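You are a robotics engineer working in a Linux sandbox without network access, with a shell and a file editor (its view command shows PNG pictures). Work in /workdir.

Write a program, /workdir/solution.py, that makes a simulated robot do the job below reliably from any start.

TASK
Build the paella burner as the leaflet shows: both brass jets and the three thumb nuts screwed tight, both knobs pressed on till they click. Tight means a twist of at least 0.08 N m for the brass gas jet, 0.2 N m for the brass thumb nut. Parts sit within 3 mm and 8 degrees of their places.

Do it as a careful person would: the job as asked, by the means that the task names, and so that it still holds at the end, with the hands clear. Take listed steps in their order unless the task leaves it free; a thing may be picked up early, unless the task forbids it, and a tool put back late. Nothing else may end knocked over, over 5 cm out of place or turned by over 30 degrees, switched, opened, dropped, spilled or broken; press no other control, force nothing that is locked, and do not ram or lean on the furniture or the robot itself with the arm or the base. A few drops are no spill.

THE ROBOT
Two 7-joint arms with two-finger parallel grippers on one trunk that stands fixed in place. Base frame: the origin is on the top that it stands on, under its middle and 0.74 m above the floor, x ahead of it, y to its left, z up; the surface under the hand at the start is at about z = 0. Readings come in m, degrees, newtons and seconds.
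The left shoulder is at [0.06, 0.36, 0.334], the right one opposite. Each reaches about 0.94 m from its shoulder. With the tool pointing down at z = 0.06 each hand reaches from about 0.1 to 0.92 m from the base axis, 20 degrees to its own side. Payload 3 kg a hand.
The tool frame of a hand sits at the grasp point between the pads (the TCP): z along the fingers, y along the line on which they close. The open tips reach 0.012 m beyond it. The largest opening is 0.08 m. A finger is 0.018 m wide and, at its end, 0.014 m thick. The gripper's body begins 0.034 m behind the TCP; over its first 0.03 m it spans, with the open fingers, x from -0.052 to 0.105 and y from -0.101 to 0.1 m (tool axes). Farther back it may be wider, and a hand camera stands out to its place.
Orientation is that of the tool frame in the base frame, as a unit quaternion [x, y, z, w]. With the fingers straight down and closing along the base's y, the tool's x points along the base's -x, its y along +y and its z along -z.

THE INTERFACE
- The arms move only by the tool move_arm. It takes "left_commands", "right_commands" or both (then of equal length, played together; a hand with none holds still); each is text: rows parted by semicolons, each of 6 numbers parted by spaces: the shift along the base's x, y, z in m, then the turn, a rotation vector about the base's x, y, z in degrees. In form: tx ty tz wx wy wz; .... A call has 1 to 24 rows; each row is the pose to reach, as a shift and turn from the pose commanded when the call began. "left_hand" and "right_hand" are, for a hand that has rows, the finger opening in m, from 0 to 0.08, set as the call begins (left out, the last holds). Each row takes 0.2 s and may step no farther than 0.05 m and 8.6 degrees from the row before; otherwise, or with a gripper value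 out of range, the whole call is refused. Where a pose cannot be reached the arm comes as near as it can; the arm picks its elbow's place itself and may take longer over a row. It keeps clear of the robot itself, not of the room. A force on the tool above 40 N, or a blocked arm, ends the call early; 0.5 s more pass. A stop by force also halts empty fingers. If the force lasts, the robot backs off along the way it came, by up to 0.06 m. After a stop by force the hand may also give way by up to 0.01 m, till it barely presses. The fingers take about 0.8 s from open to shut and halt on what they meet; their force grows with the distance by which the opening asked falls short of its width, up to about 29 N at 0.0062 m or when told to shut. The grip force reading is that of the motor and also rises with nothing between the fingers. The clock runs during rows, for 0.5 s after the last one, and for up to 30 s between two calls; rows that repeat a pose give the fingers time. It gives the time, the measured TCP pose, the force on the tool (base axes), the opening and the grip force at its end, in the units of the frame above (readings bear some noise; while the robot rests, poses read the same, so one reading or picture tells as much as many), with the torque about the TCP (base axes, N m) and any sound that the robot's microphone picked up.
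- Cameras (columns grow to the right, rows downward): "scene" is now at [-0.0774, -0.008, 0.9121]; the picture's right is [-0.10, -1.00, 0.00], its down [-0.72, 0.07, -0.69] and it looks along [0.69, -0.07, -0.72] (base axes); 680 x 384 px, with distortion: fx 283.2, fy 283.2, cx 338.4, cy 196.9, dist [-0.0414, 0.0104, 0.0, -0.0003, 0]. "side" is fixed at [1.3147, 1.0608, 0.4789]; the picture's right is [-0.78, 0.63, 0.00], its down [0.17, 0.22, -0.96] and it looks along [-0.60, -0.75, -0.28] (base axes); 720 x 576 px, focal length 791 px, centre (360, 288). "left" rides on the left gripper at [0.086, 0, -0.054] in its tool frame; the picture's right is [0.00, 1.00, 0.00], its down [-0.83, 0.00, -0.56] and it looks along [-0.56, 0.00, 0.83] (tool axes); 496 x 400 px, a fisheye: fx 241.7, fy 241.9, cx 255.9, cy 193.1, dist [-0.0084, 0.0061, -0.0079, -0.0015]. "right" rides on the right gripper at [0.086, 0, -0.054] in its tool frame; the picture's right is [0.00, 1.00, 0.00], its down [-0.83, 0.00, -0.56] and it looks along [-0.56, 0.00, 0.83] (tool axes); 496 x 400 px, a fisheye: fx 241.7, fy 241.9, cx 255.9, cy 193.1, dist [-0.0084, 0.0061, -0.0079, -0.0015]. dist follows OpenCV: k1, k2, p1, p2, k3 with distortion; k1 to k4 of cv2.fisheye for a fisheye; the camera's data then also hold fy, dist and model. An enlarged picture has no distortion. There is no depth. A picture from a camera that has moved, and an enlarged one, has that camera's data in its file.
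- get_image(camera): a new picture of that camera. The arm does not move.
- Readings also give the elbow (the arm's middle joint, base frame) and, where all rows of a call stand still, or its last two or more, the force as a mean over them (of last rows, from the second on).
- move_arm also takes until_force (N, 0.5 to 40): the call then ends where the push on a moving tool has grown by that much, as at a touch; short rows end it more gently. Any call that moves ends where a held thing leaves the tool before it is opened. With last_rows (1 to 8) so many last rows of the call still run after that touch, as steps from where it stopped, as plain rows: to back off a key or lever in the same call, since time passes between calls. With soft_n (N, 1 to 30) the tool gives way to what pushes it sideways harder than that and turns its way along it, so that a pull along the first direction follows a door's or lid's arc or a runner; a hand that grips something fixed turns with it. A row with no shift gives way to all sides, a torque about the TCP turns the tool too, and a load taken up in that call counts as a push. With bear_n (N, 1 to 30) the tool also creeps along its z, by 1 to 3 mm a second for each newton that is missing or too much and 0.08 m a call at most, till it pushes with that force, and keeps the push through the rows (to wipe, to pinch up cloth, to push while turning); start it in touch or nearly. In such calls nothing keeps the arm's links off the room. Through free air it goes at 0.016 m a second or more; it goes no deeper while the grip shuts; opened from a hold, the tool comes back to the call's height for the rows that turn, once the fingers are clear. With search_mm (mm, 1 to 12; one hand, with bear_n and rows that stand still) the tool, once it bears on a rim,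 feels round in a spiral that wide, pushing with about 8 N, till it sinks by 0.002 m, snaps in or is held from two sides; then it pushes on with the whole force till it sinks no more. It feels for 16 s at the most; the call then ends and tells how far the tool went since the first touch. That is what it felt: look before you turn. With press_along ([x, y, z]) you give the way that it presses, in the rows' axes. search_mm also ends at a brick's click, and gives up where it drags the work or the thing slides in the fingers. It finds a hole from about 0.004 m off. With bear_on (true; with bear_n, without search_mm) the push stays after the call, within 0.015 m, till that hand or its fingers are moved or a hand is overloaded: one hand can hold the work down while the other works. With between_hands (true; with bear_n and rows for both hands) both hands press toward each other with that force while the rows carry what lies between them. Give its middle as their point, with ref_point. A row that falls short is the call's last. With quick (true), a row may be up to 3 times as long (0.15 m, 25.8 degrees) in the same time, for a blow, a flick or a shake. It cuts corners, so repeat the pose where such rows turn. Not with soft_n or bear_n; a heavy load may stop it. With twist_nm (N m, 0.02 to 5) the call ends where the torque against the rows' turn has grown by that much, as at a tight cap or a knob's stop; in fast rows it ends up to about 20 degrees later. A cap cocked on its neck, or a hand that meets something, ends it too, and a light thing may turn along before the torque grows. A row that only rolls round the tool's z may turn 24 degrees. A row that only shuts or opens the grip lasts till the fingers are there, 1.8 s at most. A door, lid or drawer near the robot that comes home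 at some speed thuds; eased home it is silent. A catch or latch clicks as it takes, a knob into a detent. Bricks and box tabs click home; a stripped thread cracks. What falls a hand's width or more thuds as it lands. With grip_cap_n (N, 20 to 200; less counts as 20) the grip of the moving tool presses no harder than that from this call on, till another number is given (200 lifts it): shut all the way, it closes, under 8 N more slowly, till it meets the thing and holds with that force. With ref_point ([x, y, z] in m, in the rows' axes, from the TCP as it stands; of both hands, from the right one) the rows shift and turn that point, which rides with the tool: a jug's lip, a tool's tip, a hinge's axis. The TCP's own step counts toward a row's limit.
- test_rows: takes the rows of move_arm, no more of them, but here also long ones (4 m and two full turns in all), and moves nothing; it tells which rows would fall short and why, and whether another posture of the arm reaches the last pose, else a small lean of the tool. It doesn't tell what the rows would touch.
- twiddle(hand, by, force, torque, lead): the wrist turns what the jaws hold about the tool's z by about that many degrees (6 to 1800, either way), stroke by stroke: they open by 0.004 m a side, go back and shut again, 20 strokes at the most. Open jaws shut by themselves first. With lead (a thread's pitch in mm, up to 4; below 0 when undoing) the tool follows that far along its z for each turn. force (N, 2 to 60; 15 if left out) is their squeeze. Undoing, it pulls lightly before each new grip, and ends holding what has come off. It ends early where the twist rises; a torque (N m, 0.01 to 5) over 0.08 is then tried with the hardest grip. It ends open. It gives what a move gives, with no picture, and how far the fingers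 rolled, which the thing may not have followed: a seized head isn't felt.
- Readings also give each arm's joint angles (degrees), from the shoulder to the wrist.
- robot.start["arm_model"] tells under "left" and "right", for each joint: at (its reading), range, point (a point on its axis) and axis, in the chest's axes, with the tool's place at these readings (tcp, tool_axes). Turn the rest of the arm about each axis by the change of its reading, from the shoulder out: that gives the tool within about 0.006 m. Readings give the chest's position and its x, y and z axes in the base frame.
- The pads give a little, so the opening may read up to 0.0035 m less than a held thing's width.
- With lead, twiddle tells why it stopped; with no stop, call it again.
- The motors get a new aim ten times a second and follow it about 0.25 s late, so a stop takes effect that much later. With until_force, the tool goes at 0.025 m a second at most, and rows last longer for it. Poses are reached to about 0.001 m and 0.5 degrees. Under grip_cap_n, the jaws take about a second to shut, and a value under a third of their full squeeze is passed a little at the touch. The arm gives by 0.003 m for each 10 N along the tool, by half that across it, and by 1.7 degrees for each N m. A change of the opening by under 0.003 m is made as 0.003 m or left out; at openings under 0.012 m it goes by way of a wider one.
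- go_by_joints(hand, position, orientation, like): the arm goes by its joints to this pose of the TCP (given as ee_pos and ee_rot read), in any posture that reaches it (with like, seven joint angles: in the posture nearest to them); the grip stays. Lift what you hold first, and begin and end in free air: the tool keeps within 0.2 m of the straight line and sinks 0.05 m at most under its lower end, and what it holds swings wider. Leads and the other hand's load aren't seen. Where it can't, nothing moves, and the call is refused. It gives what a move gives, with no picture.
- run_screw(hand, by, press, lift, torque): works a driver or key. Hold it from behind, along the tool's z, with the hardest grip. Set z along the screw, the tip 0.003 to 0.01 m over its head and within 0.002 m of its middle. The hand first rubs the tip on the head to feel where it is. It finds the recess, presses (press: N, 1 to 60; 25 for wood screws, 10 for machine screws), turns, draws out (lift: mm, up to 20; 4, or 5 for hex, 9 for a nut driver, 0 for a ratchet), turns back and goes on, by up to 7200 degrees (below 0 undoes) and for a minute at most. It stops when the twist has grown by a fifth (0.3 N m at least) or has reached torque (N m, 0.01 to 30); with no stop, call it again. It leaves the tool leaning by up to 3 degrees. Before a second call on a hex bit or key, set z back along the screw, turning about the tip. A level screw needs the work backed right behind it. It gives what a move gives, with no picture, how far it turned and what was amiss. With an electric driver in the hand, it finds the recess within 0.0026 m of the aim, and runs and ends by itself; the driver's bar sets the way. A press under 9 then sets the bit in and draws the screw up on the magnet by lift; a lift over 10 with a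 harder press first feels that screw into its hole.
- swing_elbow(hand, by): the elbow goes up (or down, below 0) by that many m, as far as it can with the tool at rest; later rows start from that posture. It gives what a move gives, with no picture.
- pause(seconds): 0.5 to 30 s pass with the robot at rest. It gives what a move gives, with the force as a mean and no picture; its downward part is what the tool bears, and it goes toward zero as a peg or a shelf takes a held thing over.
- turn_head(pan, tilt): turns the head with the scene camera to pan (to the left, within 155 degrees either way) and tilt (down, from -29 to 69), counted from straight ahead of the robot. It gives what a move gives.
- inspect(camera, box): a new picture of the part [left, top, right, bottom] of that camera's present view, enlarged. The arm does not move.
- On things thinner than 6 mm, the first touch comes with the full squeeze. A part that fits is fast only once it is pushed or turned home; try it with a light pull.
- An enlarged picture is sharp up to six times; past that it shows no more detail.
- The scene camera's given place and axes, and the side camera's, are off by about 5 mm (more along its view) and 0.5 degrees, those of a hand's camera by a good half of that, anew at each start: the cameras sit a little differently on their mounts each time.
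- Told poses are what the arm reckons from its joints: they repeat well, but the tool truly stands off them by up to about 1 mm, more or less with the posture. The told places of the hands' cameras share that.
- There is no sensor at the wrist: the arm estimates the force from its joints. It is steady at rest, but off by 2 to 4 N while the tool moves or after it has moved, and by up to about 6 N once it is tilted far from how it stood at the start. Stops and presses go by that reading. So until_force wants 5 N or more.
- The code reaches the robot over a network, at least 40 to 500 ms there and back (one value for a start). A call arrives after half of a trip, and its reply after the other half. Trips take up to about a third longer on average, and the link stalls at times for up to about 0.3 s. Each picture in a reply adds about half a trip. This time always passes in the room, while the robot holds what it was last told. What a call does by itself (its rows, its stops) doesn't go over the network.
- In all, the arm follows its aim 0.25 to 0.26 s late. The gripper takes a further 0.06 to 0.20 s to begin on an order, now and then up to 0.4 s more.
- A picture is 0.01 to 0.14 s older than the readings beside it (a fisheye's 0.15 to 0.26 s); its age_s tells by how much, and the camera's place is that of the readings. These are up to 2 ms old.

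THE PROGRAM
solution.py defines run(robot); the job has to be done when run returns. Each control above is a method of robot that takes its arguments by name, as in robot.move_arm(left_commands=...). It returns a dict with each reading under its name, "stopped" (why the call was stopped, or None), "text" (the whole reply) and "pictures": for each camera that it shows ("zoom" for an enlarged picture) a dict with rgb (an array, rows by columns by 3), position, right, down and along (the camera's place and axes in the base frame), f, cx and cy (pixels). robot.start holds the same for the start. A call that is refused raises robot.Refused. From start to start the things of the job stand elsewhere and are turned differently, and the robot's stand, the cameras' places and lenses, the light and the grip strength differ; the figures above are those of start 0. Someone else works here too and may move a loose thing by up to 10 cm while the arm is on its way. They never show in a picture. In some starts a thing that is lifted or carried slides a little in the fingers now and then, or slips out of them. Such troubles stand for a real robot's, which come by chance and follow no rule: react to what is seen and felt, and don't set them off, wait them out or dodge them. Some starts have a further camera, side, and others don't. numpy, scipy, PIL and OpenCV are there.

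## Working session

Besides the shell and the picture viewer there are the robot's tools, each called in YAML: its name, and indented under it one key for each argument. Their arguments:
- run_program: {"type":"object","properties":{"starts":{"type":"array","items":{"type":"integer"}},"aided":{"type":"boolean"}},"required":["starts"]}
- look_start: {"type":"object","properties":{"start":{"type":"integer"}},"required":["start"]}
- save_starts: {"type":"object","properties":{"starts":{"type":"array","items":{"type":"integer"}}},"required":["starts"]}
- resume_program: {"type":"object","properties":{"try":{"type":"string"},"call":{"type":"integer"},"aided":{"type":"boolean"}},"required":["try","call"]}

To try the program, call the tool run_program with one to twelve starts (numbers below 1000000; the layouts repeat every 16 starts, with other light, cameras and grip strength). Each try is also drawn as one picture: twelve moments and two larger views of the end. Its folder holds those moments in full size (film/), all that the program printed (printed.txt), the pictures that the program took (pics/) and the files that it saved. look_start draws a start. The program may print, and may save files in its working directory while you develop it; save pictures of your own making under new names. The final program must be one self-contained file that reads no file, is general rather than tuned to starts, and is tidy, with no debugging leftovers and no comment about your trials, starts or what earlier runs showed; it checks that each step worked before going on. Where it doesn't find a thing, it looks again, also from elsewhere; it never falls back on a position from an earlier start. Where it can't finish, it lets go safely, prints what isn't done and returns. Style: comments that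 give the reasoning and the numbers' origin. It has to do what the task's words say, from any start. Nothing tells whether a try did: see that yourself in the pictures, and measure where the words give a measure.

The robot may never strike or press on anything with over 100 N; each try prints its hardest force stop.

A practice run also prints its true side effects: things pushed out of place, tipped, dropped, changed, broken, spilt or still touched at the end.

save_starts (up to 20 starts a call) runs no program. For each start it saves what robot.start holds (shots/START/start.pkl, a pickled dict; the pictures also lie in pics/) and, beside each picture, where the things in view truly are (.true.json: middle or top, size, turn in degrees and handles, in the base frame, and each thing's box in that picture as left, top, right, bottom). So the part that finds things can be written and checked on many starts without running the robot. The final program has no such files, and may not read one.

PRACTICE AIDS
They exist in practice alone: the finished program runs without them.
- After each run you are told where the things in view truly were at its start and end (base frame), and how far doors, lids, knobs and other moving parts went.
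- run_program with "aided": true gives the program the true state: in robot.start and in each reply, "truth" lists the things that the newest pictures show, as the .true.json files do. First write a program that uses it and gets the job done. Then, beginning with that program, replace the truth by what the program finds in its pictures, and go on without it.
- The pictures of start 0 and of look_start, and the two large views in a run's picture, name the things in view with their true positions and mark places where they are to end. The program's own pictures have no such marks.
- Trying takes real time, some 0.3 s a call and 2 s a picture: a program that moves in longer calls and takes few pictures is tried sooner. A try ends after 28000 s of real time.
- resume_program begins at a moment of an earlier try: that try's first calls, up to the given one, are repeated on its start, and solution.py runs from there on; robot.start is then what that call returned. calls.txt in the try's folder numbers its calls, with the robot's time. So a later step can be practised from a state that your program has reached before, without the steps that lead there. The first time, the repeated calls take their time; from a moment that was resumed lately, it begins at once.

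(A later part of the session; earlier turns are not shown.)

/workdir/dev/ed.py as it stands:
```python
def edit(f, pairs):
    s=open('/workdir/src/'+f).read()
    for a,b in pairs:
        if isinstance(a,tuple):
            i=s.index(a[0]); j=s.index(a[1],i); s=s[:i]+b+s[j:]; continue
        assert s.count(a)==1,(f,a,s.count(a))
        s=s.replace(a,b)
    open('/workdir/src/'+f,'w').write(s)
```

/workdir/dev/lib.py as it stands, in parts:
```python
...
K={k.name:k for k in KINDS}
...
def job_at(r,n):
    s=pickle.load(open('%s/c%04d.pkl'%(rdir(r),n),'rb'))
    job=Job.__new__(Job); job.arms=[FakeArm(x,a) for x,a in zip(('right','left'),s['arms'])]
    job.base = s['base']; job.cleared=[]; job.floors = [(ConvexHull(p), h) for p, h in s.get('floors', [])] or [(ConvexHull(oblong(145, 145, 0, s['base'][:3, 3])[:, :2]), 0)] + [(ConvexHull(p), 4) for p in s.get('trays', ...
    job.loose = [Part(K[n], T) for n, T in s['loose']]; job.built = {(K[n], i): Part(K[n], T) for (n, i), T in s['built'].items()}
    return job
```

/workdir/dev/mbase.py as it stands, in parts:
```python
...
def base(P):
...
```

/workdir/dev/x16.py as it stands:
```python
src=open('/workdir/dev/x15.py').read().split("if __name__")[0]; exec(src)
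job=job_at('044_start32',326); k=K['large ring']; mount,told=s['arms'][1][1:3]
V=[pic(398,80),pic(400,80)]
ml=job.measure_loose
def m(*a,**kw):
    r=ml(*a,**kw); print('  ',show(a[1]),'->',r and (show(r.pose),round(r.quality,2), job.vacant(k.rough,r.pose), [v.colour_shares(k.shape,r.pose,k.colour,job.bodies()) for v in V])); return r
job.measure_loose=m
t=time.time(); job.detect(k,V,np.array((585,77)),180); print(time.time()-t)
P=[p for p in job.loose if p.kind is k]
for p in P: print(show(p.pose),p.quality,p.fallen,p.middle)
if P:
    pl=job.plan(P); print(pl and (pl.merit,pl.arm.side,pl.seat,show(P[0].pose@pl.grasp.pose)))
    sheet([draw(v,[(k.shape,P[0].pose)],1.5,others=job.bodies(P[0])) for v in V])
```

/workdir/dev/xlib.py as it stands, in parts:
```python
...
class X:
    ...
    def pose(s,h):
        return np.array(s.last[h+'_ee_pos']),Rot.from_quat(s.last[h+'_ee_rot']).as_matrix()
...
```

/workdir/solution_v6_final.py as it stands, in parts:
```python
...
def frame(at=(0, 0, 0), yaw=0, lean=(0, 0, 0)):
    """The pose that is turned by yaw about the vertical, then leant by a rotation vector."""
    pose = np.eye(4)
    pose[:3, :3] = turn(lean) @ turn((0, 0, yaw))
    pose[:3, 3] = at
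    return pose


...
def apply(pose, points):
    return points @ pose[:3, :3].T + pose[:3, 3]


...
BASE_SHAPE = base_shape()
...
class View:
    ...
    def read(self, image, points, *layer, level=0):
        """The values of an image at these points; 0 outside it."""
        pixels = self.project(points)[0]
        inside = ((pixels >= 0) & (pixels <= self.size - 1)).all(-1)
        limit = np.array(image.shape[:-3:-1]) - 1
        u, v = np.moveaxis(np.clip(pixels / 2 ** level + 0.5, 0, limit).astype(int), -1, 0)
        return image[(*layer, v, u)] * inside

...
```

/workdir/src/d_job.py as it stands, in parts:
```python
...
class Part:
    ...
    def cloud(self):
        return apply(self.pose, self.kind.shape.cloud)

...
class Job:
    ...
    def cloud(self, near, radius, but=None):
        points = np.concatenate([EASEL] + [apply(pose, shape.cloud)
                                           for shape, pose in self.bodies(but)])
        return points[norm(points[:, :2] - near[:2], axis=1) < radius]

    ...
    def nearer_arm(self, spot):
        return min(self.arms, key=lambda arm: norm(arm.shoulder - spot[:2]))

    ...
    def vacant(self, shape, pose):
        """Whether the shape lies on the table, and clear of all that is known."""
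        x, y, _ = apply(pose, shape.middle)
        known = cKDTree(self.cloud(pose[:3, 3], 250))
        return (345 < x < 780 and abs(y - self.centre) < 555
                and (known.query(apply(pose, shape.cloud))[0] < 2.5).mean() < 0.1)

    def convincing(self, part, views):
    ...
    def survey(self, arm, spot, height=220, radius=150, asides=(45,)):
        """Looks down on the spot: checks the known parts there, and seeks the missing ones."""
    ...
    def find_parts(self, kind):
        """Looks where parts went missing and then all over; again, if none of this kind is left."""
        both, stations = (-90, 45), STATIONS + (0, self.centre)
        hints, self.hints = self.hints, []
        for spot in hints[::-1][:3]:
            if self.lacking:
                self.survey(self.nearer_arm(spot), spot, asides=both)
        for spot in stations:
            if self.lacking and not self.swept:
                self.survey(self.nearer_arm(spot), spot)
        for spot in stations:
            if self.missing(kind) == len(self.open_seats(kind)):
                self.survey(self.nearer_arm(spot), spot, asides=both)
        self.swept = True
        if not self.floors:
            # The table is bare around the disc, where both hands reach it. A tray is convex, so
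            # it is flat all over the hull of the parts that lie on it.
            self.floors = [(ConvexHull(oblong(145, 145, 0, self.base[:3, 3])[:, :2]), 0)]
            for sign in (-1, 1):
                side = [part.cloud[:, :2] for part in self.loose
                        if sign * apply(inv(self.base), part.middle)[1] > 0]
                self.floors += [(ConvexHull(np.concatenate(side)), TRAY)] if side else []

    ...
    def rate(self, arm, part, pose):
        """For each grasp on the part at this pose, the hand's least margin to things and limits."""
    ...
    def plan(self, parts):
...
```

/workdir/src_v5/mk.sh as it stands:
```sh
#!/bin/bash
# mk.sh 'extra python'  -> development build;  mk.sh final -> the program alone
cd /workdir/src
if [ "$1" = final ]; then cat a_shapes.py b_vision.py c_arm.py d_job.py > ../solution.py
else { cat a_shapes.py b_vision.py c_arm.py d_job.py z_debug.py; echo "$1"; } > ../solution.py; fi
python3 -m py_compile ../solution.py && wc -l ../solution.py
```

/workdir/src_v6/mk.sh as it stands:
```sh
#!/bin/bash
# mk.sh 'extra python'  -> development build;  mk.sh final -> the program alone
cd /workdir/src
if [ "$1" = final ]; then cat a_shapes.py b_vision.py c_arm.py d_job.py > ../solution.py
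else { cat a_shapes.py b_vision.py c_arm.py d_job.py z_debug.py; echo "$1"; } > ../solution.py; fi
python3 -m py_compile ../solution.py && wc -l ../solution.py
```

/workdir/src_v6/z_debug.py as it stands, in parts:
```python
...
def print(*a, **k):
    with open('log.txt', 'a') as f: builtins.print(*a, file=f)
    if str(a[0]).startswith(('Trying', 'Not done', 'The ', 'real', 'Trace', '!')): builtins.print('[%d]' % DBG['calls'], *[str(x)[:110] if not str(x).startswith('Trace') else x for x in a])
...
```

View /workdir/dev/m.png

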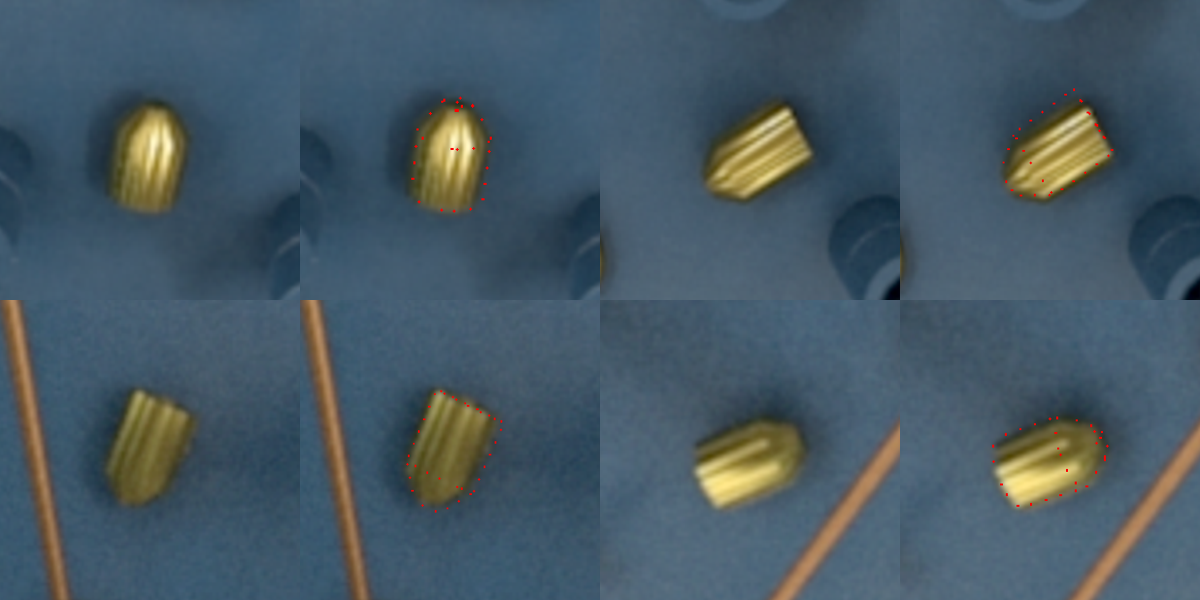

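```bash
cd /workdir; python3 - <<'E'
exec(open('dev/ed.py').read())
edit('d_job.py',[('''        """Whether the shape lies on the table, and clear of all that is known."""
        x, y, _ = apply(pose, shape.middle)
        known = cKDTree(self.cloud(pose[:3, 3], 250))
        return (345 < x < 780 and abs(y - self.centre) < 555
                and (known.query(apply(pose, shape.cloud))[0] < 2.5).mean() < 0.1)
''','''        """Whether the shape lies on the table or the base and, but for its underside, is clear."""
        x, y, _ = apply(pose, shape.middle)
        points, known = apply(pose, shape.cloud), cKDTree(self.cloud(pose[:3, 3], 250))
        lowest = points[:, 2].min()
        return (345 < x < 780 and abs(y - self.centre) < 555
                and (lowest < 15 or norm(self.base[:2, 3] - (x, y)) < 200)
                and (known.query(points[points[:, 2] > lowest + 3])[0] < 2.5).mean() < 0.1)
'''),
('''        for spot in hints[::-1][:3]:
            if self.lacking:
                self.survey(self.nearer_arm(spot), spot, asides=both)
''','''        for spot, (height, radius) in itertools.product(hints[::-1][:3], ((220, 150), (130, 80))):
            if self.lacking:
                self.survey(self.nearer_arm(spot), spot, height, radius, both)
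''')])
E
cd src; ./mk.sh "RESUME='/workdir/runs/045_start9/c0067.pkl'
STOP = lambda job: not job.held and not job.placed and job.due[0].name != 'jet' or job.snags > 5"; tail -3 ../runs/045_start9/calls.txt; sed -n 60,70p ../runs/045_start9/calls.txt | cut -c1-120; grep -n "checkpoint" ../runs/045_start10/log.txt | head -14
```

```text
1842 ../solution.py
382 762.1 s move_arm
383 765.7 s move_arm
384 765.7 s inspect
60 137.1 s inspect
61 139.2 s move_arm
62 142.1 s move_arm
63 142.2 s inspect
64 142.2 s inspect
65 143.7 s move_arm
66 146.3 s move_arm
67 146.3 s inspect
68 151.0 s move_arm
69 151.0 s inspect
70 153.6 s move_arm
1:[0 0s] == checkpoint fetch jet
4:[3 4s] == checkpoint fetch jet
16:[18 30s] == checkpoint fetch jet
24:[33 80s] == checkpoint fetch jet
34:[43 114s] == checkpoint held
39:[52 128s] == checkpoint RECOVER
41:[56 133s] == checkpoint secure
45:[60 139s] == checkpoint RECOVER
47:[63 144s] == checkpoint secure
51:[67 149s] == checkpoint RECOVER
53:[70 154s] == checkpoint fetch jet
79:[113 234s] == checkpoint held
83:[121 248s] == checkpoint secure
86:[210 355s] == checkpoint secure
```

resume_program:
  try: "045_start9"
  call: 67
  aided: true

```text
start 9: the program ran to its end; ended at 626 s after 230 calls; force stops 0; side effects: none; picture: runs/046_start9/film.png
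truly, at the start (base frame, m): paella burner base middle [0.54, -0.076, 0.045], turned 91.0 degrees; air collar middle [0.657, -0.36, 0.022], turned 90.0 degrees; small burner ring middle [0.506, -0.386, 0.019], turned -30.0 degrees; air collar middle [0.657, -0.295, 0.022], turned 90.0 degrees; large burner ring middle [0.506, -0.384, 0.019], turned 30.0 degrees; iron pan rest middle [0.599, 0.205, 0.022], turned 96.0 degrees; wind guard middle [0.539, 0.22, 0.039], turned 96.0 degrees; iron pan rest middle [0.587, 0.327, 0.022], turned 96.0 degrees; wind guard middle [0.484, 0.215, 0.039], turned 96.0 degrees; iron pan rest middle [0.659, 0.211, 0.022], turned 96.0 degrees; wind guard middle [0.429, 0.21, 0.039], turned 96.0 degrees; brass gas jet middle [0.657, -0.475, 0.014], turned 90.0 degrees; red gas knob middle [0.65, 0.3, 0.015], turned 96.0 degrees; brass gas jet middle [0.657, -0.42, 0.014], turned 90.0 degrees; red gas knob middle [0.644, 0.362, 0.015], turned 96.0 degrees; brass thumb nut middle [0.53, 0.35, 0.012], turned 96.0 degrees
truly, at the end (base frame, m): paella burner base middle [0.54, -0.076, 0.045], turned 91.0 degrees; air collar middle [0.657, -0.36, 0.022], turned 90.0 degrees; small burner ring middle [0.506, -0.386, 0.019], turned -30.0 degrees; air collar middle [0.657, -0.295, 0.022], turned 90.0 degrees; large burner ring middle [0.506, -0.383, 0.019], turned 30.0 degrees; iron pan rest middle [0.599, 0.205, 0.022], turned 96.0 degrees; wind guard middle [0.539, 0.22, 0.039], turned 96.0 degrees; iron pan rest middle [0.587, 0.327, 0.022], turned 96.0 degrees; wind guard middle [0.484, 0.215, 0.039], turned 96.0 degrees; iron pan rest middle [0.659, 0.211, 0.022], turned 96.0 degrees; wind guard middle [0.429, 0.21, 0.039],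 turned 96.0 degrees; brass gas jet middle [0.621, -0.087, 0.017], turned 55.0 degrees; red gas knob middle [0.65, 0.3, 0.015], turned 96.0 degrees; brass gas jet middle [0.548, -0.096, 0.027], turned 109.0 degrees; red gas knob middle [0.644, 0.362, 0.015], turned 96.0 degrees; brass thumb nut middle [0.53, 0.35, 0.012], turned 96.0 degrees
[197] Trying again: the jet is no longer where it was seen.
[240] Trying again: no hand could take a jet as it lay.
[252] Trying again: no hand could take a jet as it lay.
[265] Trying again: no hand could take a jet as it lay.
[278] Trying again: no hand could take a jet as it lay.
[294] Trying again: the jet is no longer where it was seen.
[297] real time 647 cpu 120 views 48 t 626
```

```bash
cd /workdir; cut -c1-230 runs/046_start9/log.txt | grep -v parked | head -70
```

```text
[67 0s] == checkpoint fetch jet
[71 154s]   detect jet [69, 71] 10s []
[76 172s]   detect jet [73, 76] 4s []
[80 184s]   detect jet [78, 80] 9s ['(507.25 -69.18 10.21) yaw 0.90 lean (0.82 -1.52) q 0.65']
[82 196s] pick jet right seat 0 merit 8.4  (657.02 -419.80 20.11) yaw -39.12 lean (0.01 -0.00) -> (548.54 -95.61 33.00) yaw -19.09 lean (0.00 0.00)
[86 203s]   fit#235 (3 of 5) measure_loose jet [86] (655.92 -419.70 5.43) yaw 0.88 lean (-0.37 -0.00) q 0.76
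[86 203s]   fit#237 measure_loose/pick/fetch jet [86] (656.16 -419.82 5.13) yaw 0.88 lean (-0.31 -0.12) q 0.76
[86 203s]   fit#238 (0 of 5) measure_loose jet [86] (653.69 -417.76 23.04) yaw 49.83 lean (162.35 76.85) q 0.76
[86 203s]   fit#243 measure_loose/pick/fetch jet [86] (654.31 -418.29 22.25) yaw -46.32 lean (-165.62 69.43) q 0.79
[86 203s]   fit#244 (0 of 1) measure_loose jet [82, 86] (656.20 -419.93 5.00) yaw 0.88 lean (-0.25 0.10) q 0.77
[86 203s]   fit#245 measure_loose/pick/fetch jet [82, 86] (656.32 -419.95 4.88) yaw 0.88 lean (-0.20 -0.02) q 0.77
[90 209s] picked w 13.9 (-0.36 -0.02 -15.93) yaw 40.14 lean (-0.07 -0.36) q [9.7, 37.7, -14.8, 114.2, 18.1, 30.5, 21.4] grip 28.8
[90 209s] == checkpoint held
[96 218s]   fit#254 (8 of 9) measure_held jet [95, 96] (-0.13 0.16 -16.05) yaw 40.13 lean (0.31 -1.81) q 0.81
[96 218s]   fit#255 measure_base/line_up/insert/advance base [95, 96] (513.57 -76.68 0.11) yaw 0.87 lean (0.04 0.02) q 0.85
[98 222s] move_arm right {'until_force': 6} (548.90 -96.40 37.10) yaw -19.11 lean (0.19 1.83) w 14.2 F [-1.9, -1.7, 0.3] T [0.19, -0.13, 0.01] ["stopped in row 7 (right hand): the force on the tool changed by as much as was asked;
[99 223s] == checkpoint secure
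[102 225s]   fit#256 measure_base/secure/advance base [101, 102] (513.49 -76.65 0.05) yaw 0.89 lean (0.05 0.05) q 0.83
[102 225s]   fit#257 (0 of 1) secure jet [101, 102] (548.16 -96.12 20.34) yaw 20.89 lean (-0.04 0.33) q 0.85
[188 328s] == checkpoint secure
[191 330s]   fit#258 measure_base/secure/advance base [190, 191] (513.55 -76.47 0.03) yaw 0.87 lean (0.05 0.05) q 0.83
[191 330s]   fit#259 (0 of 1) secure jet [190, 191] (548.33 -96.04 17.27) yaw 20.86 lean (-0.25 0.11) q 0.8
Fitted: jet, 0.3 mm from its place.
[191 330s] == checkpoint fetch jet
[194 334s]   fit#261 measure_loose/survey/fetch/advance jet [194] (507.83 -69.08 10.25) yaw 0.90 lean (0.00 -0.01) q 0.56
[194 334s] pick jet right seat 1 merit 0.9  (507.83 -69.09 26.25) yaw 70.90 lean (0.00 -0.01) -> (589.12 -31.35 33.00) yaw 110.87 lean (0.05 0.05)
[197 340s]   fit#264 (2 of 5) measure_loose jet [197] (506.56 -71.34 11.67) yaw 0.90 lean (-0.02 0.39) q 0.43
[197 340s]   fit#267 measure_loose/pick/fetch jet [197] (506.35 -72.08 12.63) yaw 0.90 lean (0.06 0.38) q 0.5
[197 340s]   fit#272 (4 of 5) measure_loose jet [197] (508.16 -69.82 26.95) yaw 167.02 lean (-17.58 -169.83) q 0.5
[197 340s]   fit#273 measure_loose/pick/fetch jet [197] (508.14 -69.49 26.44) yaw 160.21 lean (-27.52 -167.34) q 0.61
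Trying again: the jet is no longer where it was seen.
[197 340s] == checkpoint RECOVER
[198 342s] == checkpoint fetch jet
[202 348s]   detect jet [200, 202] 10s []
[207 366s]   detect jet [204, 207] 5s []
[209 373s]   detect jet [209] 0s []
[211 375s]   detect jet [211] 0s []
[213 378s]   detect jet [213] 0s []
[215 381s]   detect jet [215] 0s []
[218 388s]   detect jet [218] 0s []
[220 391s]   detect jet [220] 0s []
[223 398s]   detect jet [223] 0s []
[225 401s]   detect jet [225] 0s []
[228 408s]   detect jet [228] 0s []
[230 411s]   detect jet [230] 0s []
[235 420s]   detect jet [233, 235] 8s ['(500.20 -66.80 16.59) yaw 153.07 lean (41.21 80.71) q 0.75 FALLEN']
[235 420s] drag jet (500.20 -66.80 16.59) yaw 153.07 lean (41.21 80.71) (np.float64(3.638240431400578), array([45.,  0.,  0.]))
[238 441s] move_arm right {'until_force': 6} (513.00 -70.70 37.00) yaw 59.90 lean (0.10 0.06) w 0.0 F [-0.4, -0.8, 1.4] T [-0.03, -0.06, -0.01] ["stopped in row 13 (right hand): the force on the tool changed by as much as was aske
Trying again: no hand could take a jet as it lay.
[240 447s] == checkpoint RECOVER
[243 450s]   fit#540 find_base/recover/build base [243] (513.57 -76.18 0.44) yaw 0.86 lean (0.01 0.08) q 0.78
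[243 450s] == checkpoint fetch jet
[247 458s]   detect jet [245, 247] 11s ['(529.21 -72.43 14.07) yaw 156.95 lean (36.59 85.77) q 0.63 FALLEN']
[247 458s] drag jet (529.21 -72.43 14.07) yaw 156.95 lean (36.59 85.77) (np.float64(18.153216636546276), array([45.,  0.,  0.]))
[250 483s] move_arm right {'until_force': 6} (542.10 -76.80 37.00) yaw -60.10 lean (-0.26 0.02) w 0.0 F [-0.2, -2.3, 1.0] T [0.29, 0.16, 0.02] ["stopped in row 10 (right hand): the force on the tool changed by as much as was asked
Trying again: no hand could take a jet as it lay.
[252 489s] == checkpoint RECOVER
[255 494s]   fit#649 find_base/recover/build base [255] (513.55 -76.43 0.18) yaw 0.90 lean (0.06 0.13) q 0.76
[255 494s] == checkpoint fetch jet
[259 501s]   detect jet [257, 259] 11s ['(570.64 -76.48 17.18) yaw 141.17 lean (56.58 70.50) q 0.74 FALLEN']
[259 501s] drag jet (570.64 -76.48 17.18) yaw 141.17 lean (56.58 70.50) (np.float64(41.87036303703449), array([42.29, 15.39,  0.  ]))
[263 531s] move_arm left {'until_force': 6} (581.90 -82.20 37.20) yaw -120.25 lean (-0.21 0.14) w 0.0 F [0.2, -0.7, 2.2] T [0.05, 0.26, 0.05] ["stopped in row 13 (left hand): the force on the tool changed by as much as was asked; 
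Trying again: no hand could take a jet as it lay.
[265 537s] == checkpoint RECOVER
[269 545s]   fit#754 find_base/recover/build base [269] (513.52 -76.30 0.15) yaw 0.89 lean (0.07 0.07) q 0.78
[269 545s] == checkpoint fetch jet
[273 552s]   detect jet [271, 273] 10s ['(584.94 -77.37 12.36) yaw 143.04 lean (54.40 72.44) q 0.72 FALLEN']
[273 552s] drag jet (584.94 -77.37 12.36) yaw 143.04 lean (54.40 72.44) (np.float64(41.29381550011046), array([42.29, 15.39,  0.  ]))
[276 576s] move_arm right {'until_force': 6} (596.20 -82.00 36.90) yaw 99.82 lean (-0.25 0.06) w 0.0 F [-0.9, -1.6, 1.0] T [0.02, -0.07, -0.03] ["stopped in row 9 (right hand): the force on the tool changed by as much as was asked
Trying again: no hand could take a jet as it lay.
```

```bash
cd /workdir; cat > dev/x21.py <<'E'
exec(open('/workdir/dev/lib.py').read())
k=K['jet']
for n,P in [(198,frame((500.20,-66.80,16.59),153.07,(41.21,80.71,0))),(243,frame((529.21,-72.43,14.07),156.95,(36.59,85.77,0))),(255,frame((570.64,-76.48,17.18),141.17,(56.58,70.5,0))),(269,frame((584.94,-77.37,12.36),143.04,(54.4,72.44,0)))]:
    job=job_at('046_start9/',n); p=Part(k,P); job.loose.append(p)
    full=BASE_SHAPE.cloud
    for cut in (0,1):
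        if cut: BASE_SHAPE.cloud=full[(full[:,2]>10.1)|(norm(full[:,:2],axis=1)>142)]
        print(n,cut,[job.rate(a,p,p.pose) for a in job.arms]); pl=job.plan([p]); print(pl and (pl.merit,pl.seat,bool(pl.onward)))
    BASE_SHAPE.cloud=full
E
python3 dev/x21.py
```

```text
198 0 [array([-1., -1., -1., -1., -1., -1.]), array([-1., -1., -1., -1., -1., -1.])]
None
198 1 [array([-1., -1., -1., -1., -1., -1.]), array([-1., -1., -1., -1., -1., -1.])]
None
243 0 [array([-1., -1., -1., -1., -1., -1.]), array([-1., -1., -1., -1., -1., -1.])]
None
243 1 [array([-1., -1., -1., -1., -1., -1.]), array([-1., -1., -1., -1., -1., -1.])]
None
255 0 [array([-1., -1., -1., -1., -1., -1.]), array([-1., -1., -1., -1., -1., -1.])]
None
255 1 [array([-1., -1., -1., -1., -1., -1.]), array([-1., -1., -1., -1., -1., -1.])]
None
269 0 [array([-1., -1., -1., -1., -1., -1.]), array([-1., -1., -1., -1., -1., -1.])]
None
269 1 [array([-1.  , -1.  , -1.  , -1.  ,  4.11,  4.23]), array([-1.  , -1.  , -1.  , -1.  ,  3.98,  4.36])]
(np.float64(1.242812926849201), None, False)
```

```bash
cd /workdir; python3 - <<'E'
exec(open('dev/ed.py').read())
edit('d_job.py',[('''        for spot, (height, radius) in itertools.product(hints[::-1][:3], ((220, 150), (130, 80))):
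            if self.lacking:
                self.survey(self.nearer_arm(spot), spot, height, radius, both)
''','''        for spot in hints[::-1][:3]:
            if self.lacking:
                self.survey(self.nearer_arm(spot), spot, asides=both)
''')])
E
cd src; diff -r ../src_v6 . ; ./mk.sh final; awk 'length>100' ../solution.py; cp -r /workdir/src /workdir/src_v7; cp ../solution.py ../solution_v7_final.py; cd ..; python3 dev/x16.py | tail -3
```

```text
diff -r ../src_v6/d_job.py ./d_job.py
6c6
< TRAY = 4            # the height of a tray's floor
---
> TRAY, DISC = 4, 10  # the heights of a tray's floor and of the base's disc
265c265
<         """Whether the shape lies on the table, and clear of all that is known."""
---
>         """Whether the shape lies on the table or the base and, but for its underside, is clear."""
267c267,268
<         known = cKDTree(self.cloud(pose[:3, 3], 250))
---
>         points, known = apply(pose, shape.cloud), cKDTree(self.cloud(pose[:3, 3], 250))
>         lowest = points[:, 2].min()
269c270,271
<                 and (known.query(apply(pose, shape.cloud))[0] < 2.5).mean() < 0.1)
---
>                 and (lowest < 15 or norm(self.base[:2, 3] - (x, y)) < 200)
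>                 and (known.query(points[points[:, 2] > lowest + 3])[0] < 2.5).mean() < 0.1)
284c286,291
<         for k, stance in enumerate(kind.stances if thorough else kind.stances[:1]):
---
>         # A large part is found from either height; for a small one, their difference is too much.
>         stances = [raised(stance, floor) for floor in (TRAY, DISC)[:1 + kind.round]
>                    for stance in kind.stances]
>         # One that was dropped over the base may be perched there, a little higher than its seat.
>         stances.append(raised(kind.stances[0], kind.seats[0][2, 3] + kind.entry / 2))
>         for stance in stances if thorough else stances[:1]:
286c293
<             turned = [frame((0, 0, TRAY), yaw_of(self.base) + yaw) @ stance
---
>             turned = [frame(yaw=yaw_of(self.base) + yaw) @ stance
Only in .: sab4.txt
1694 ../solution.py
19.520147800445557
(508.07 30.06 43.12) yaw 27.72 lean (-2.57 -4.39) 0.919047619047619 False [509.62  32.15  58.21]
(np.float64(3.9534725271521665), 'left', 0, '(583.79 72.28 73.64) yaw -62.28 lean (-2.57 -4.39)')
```

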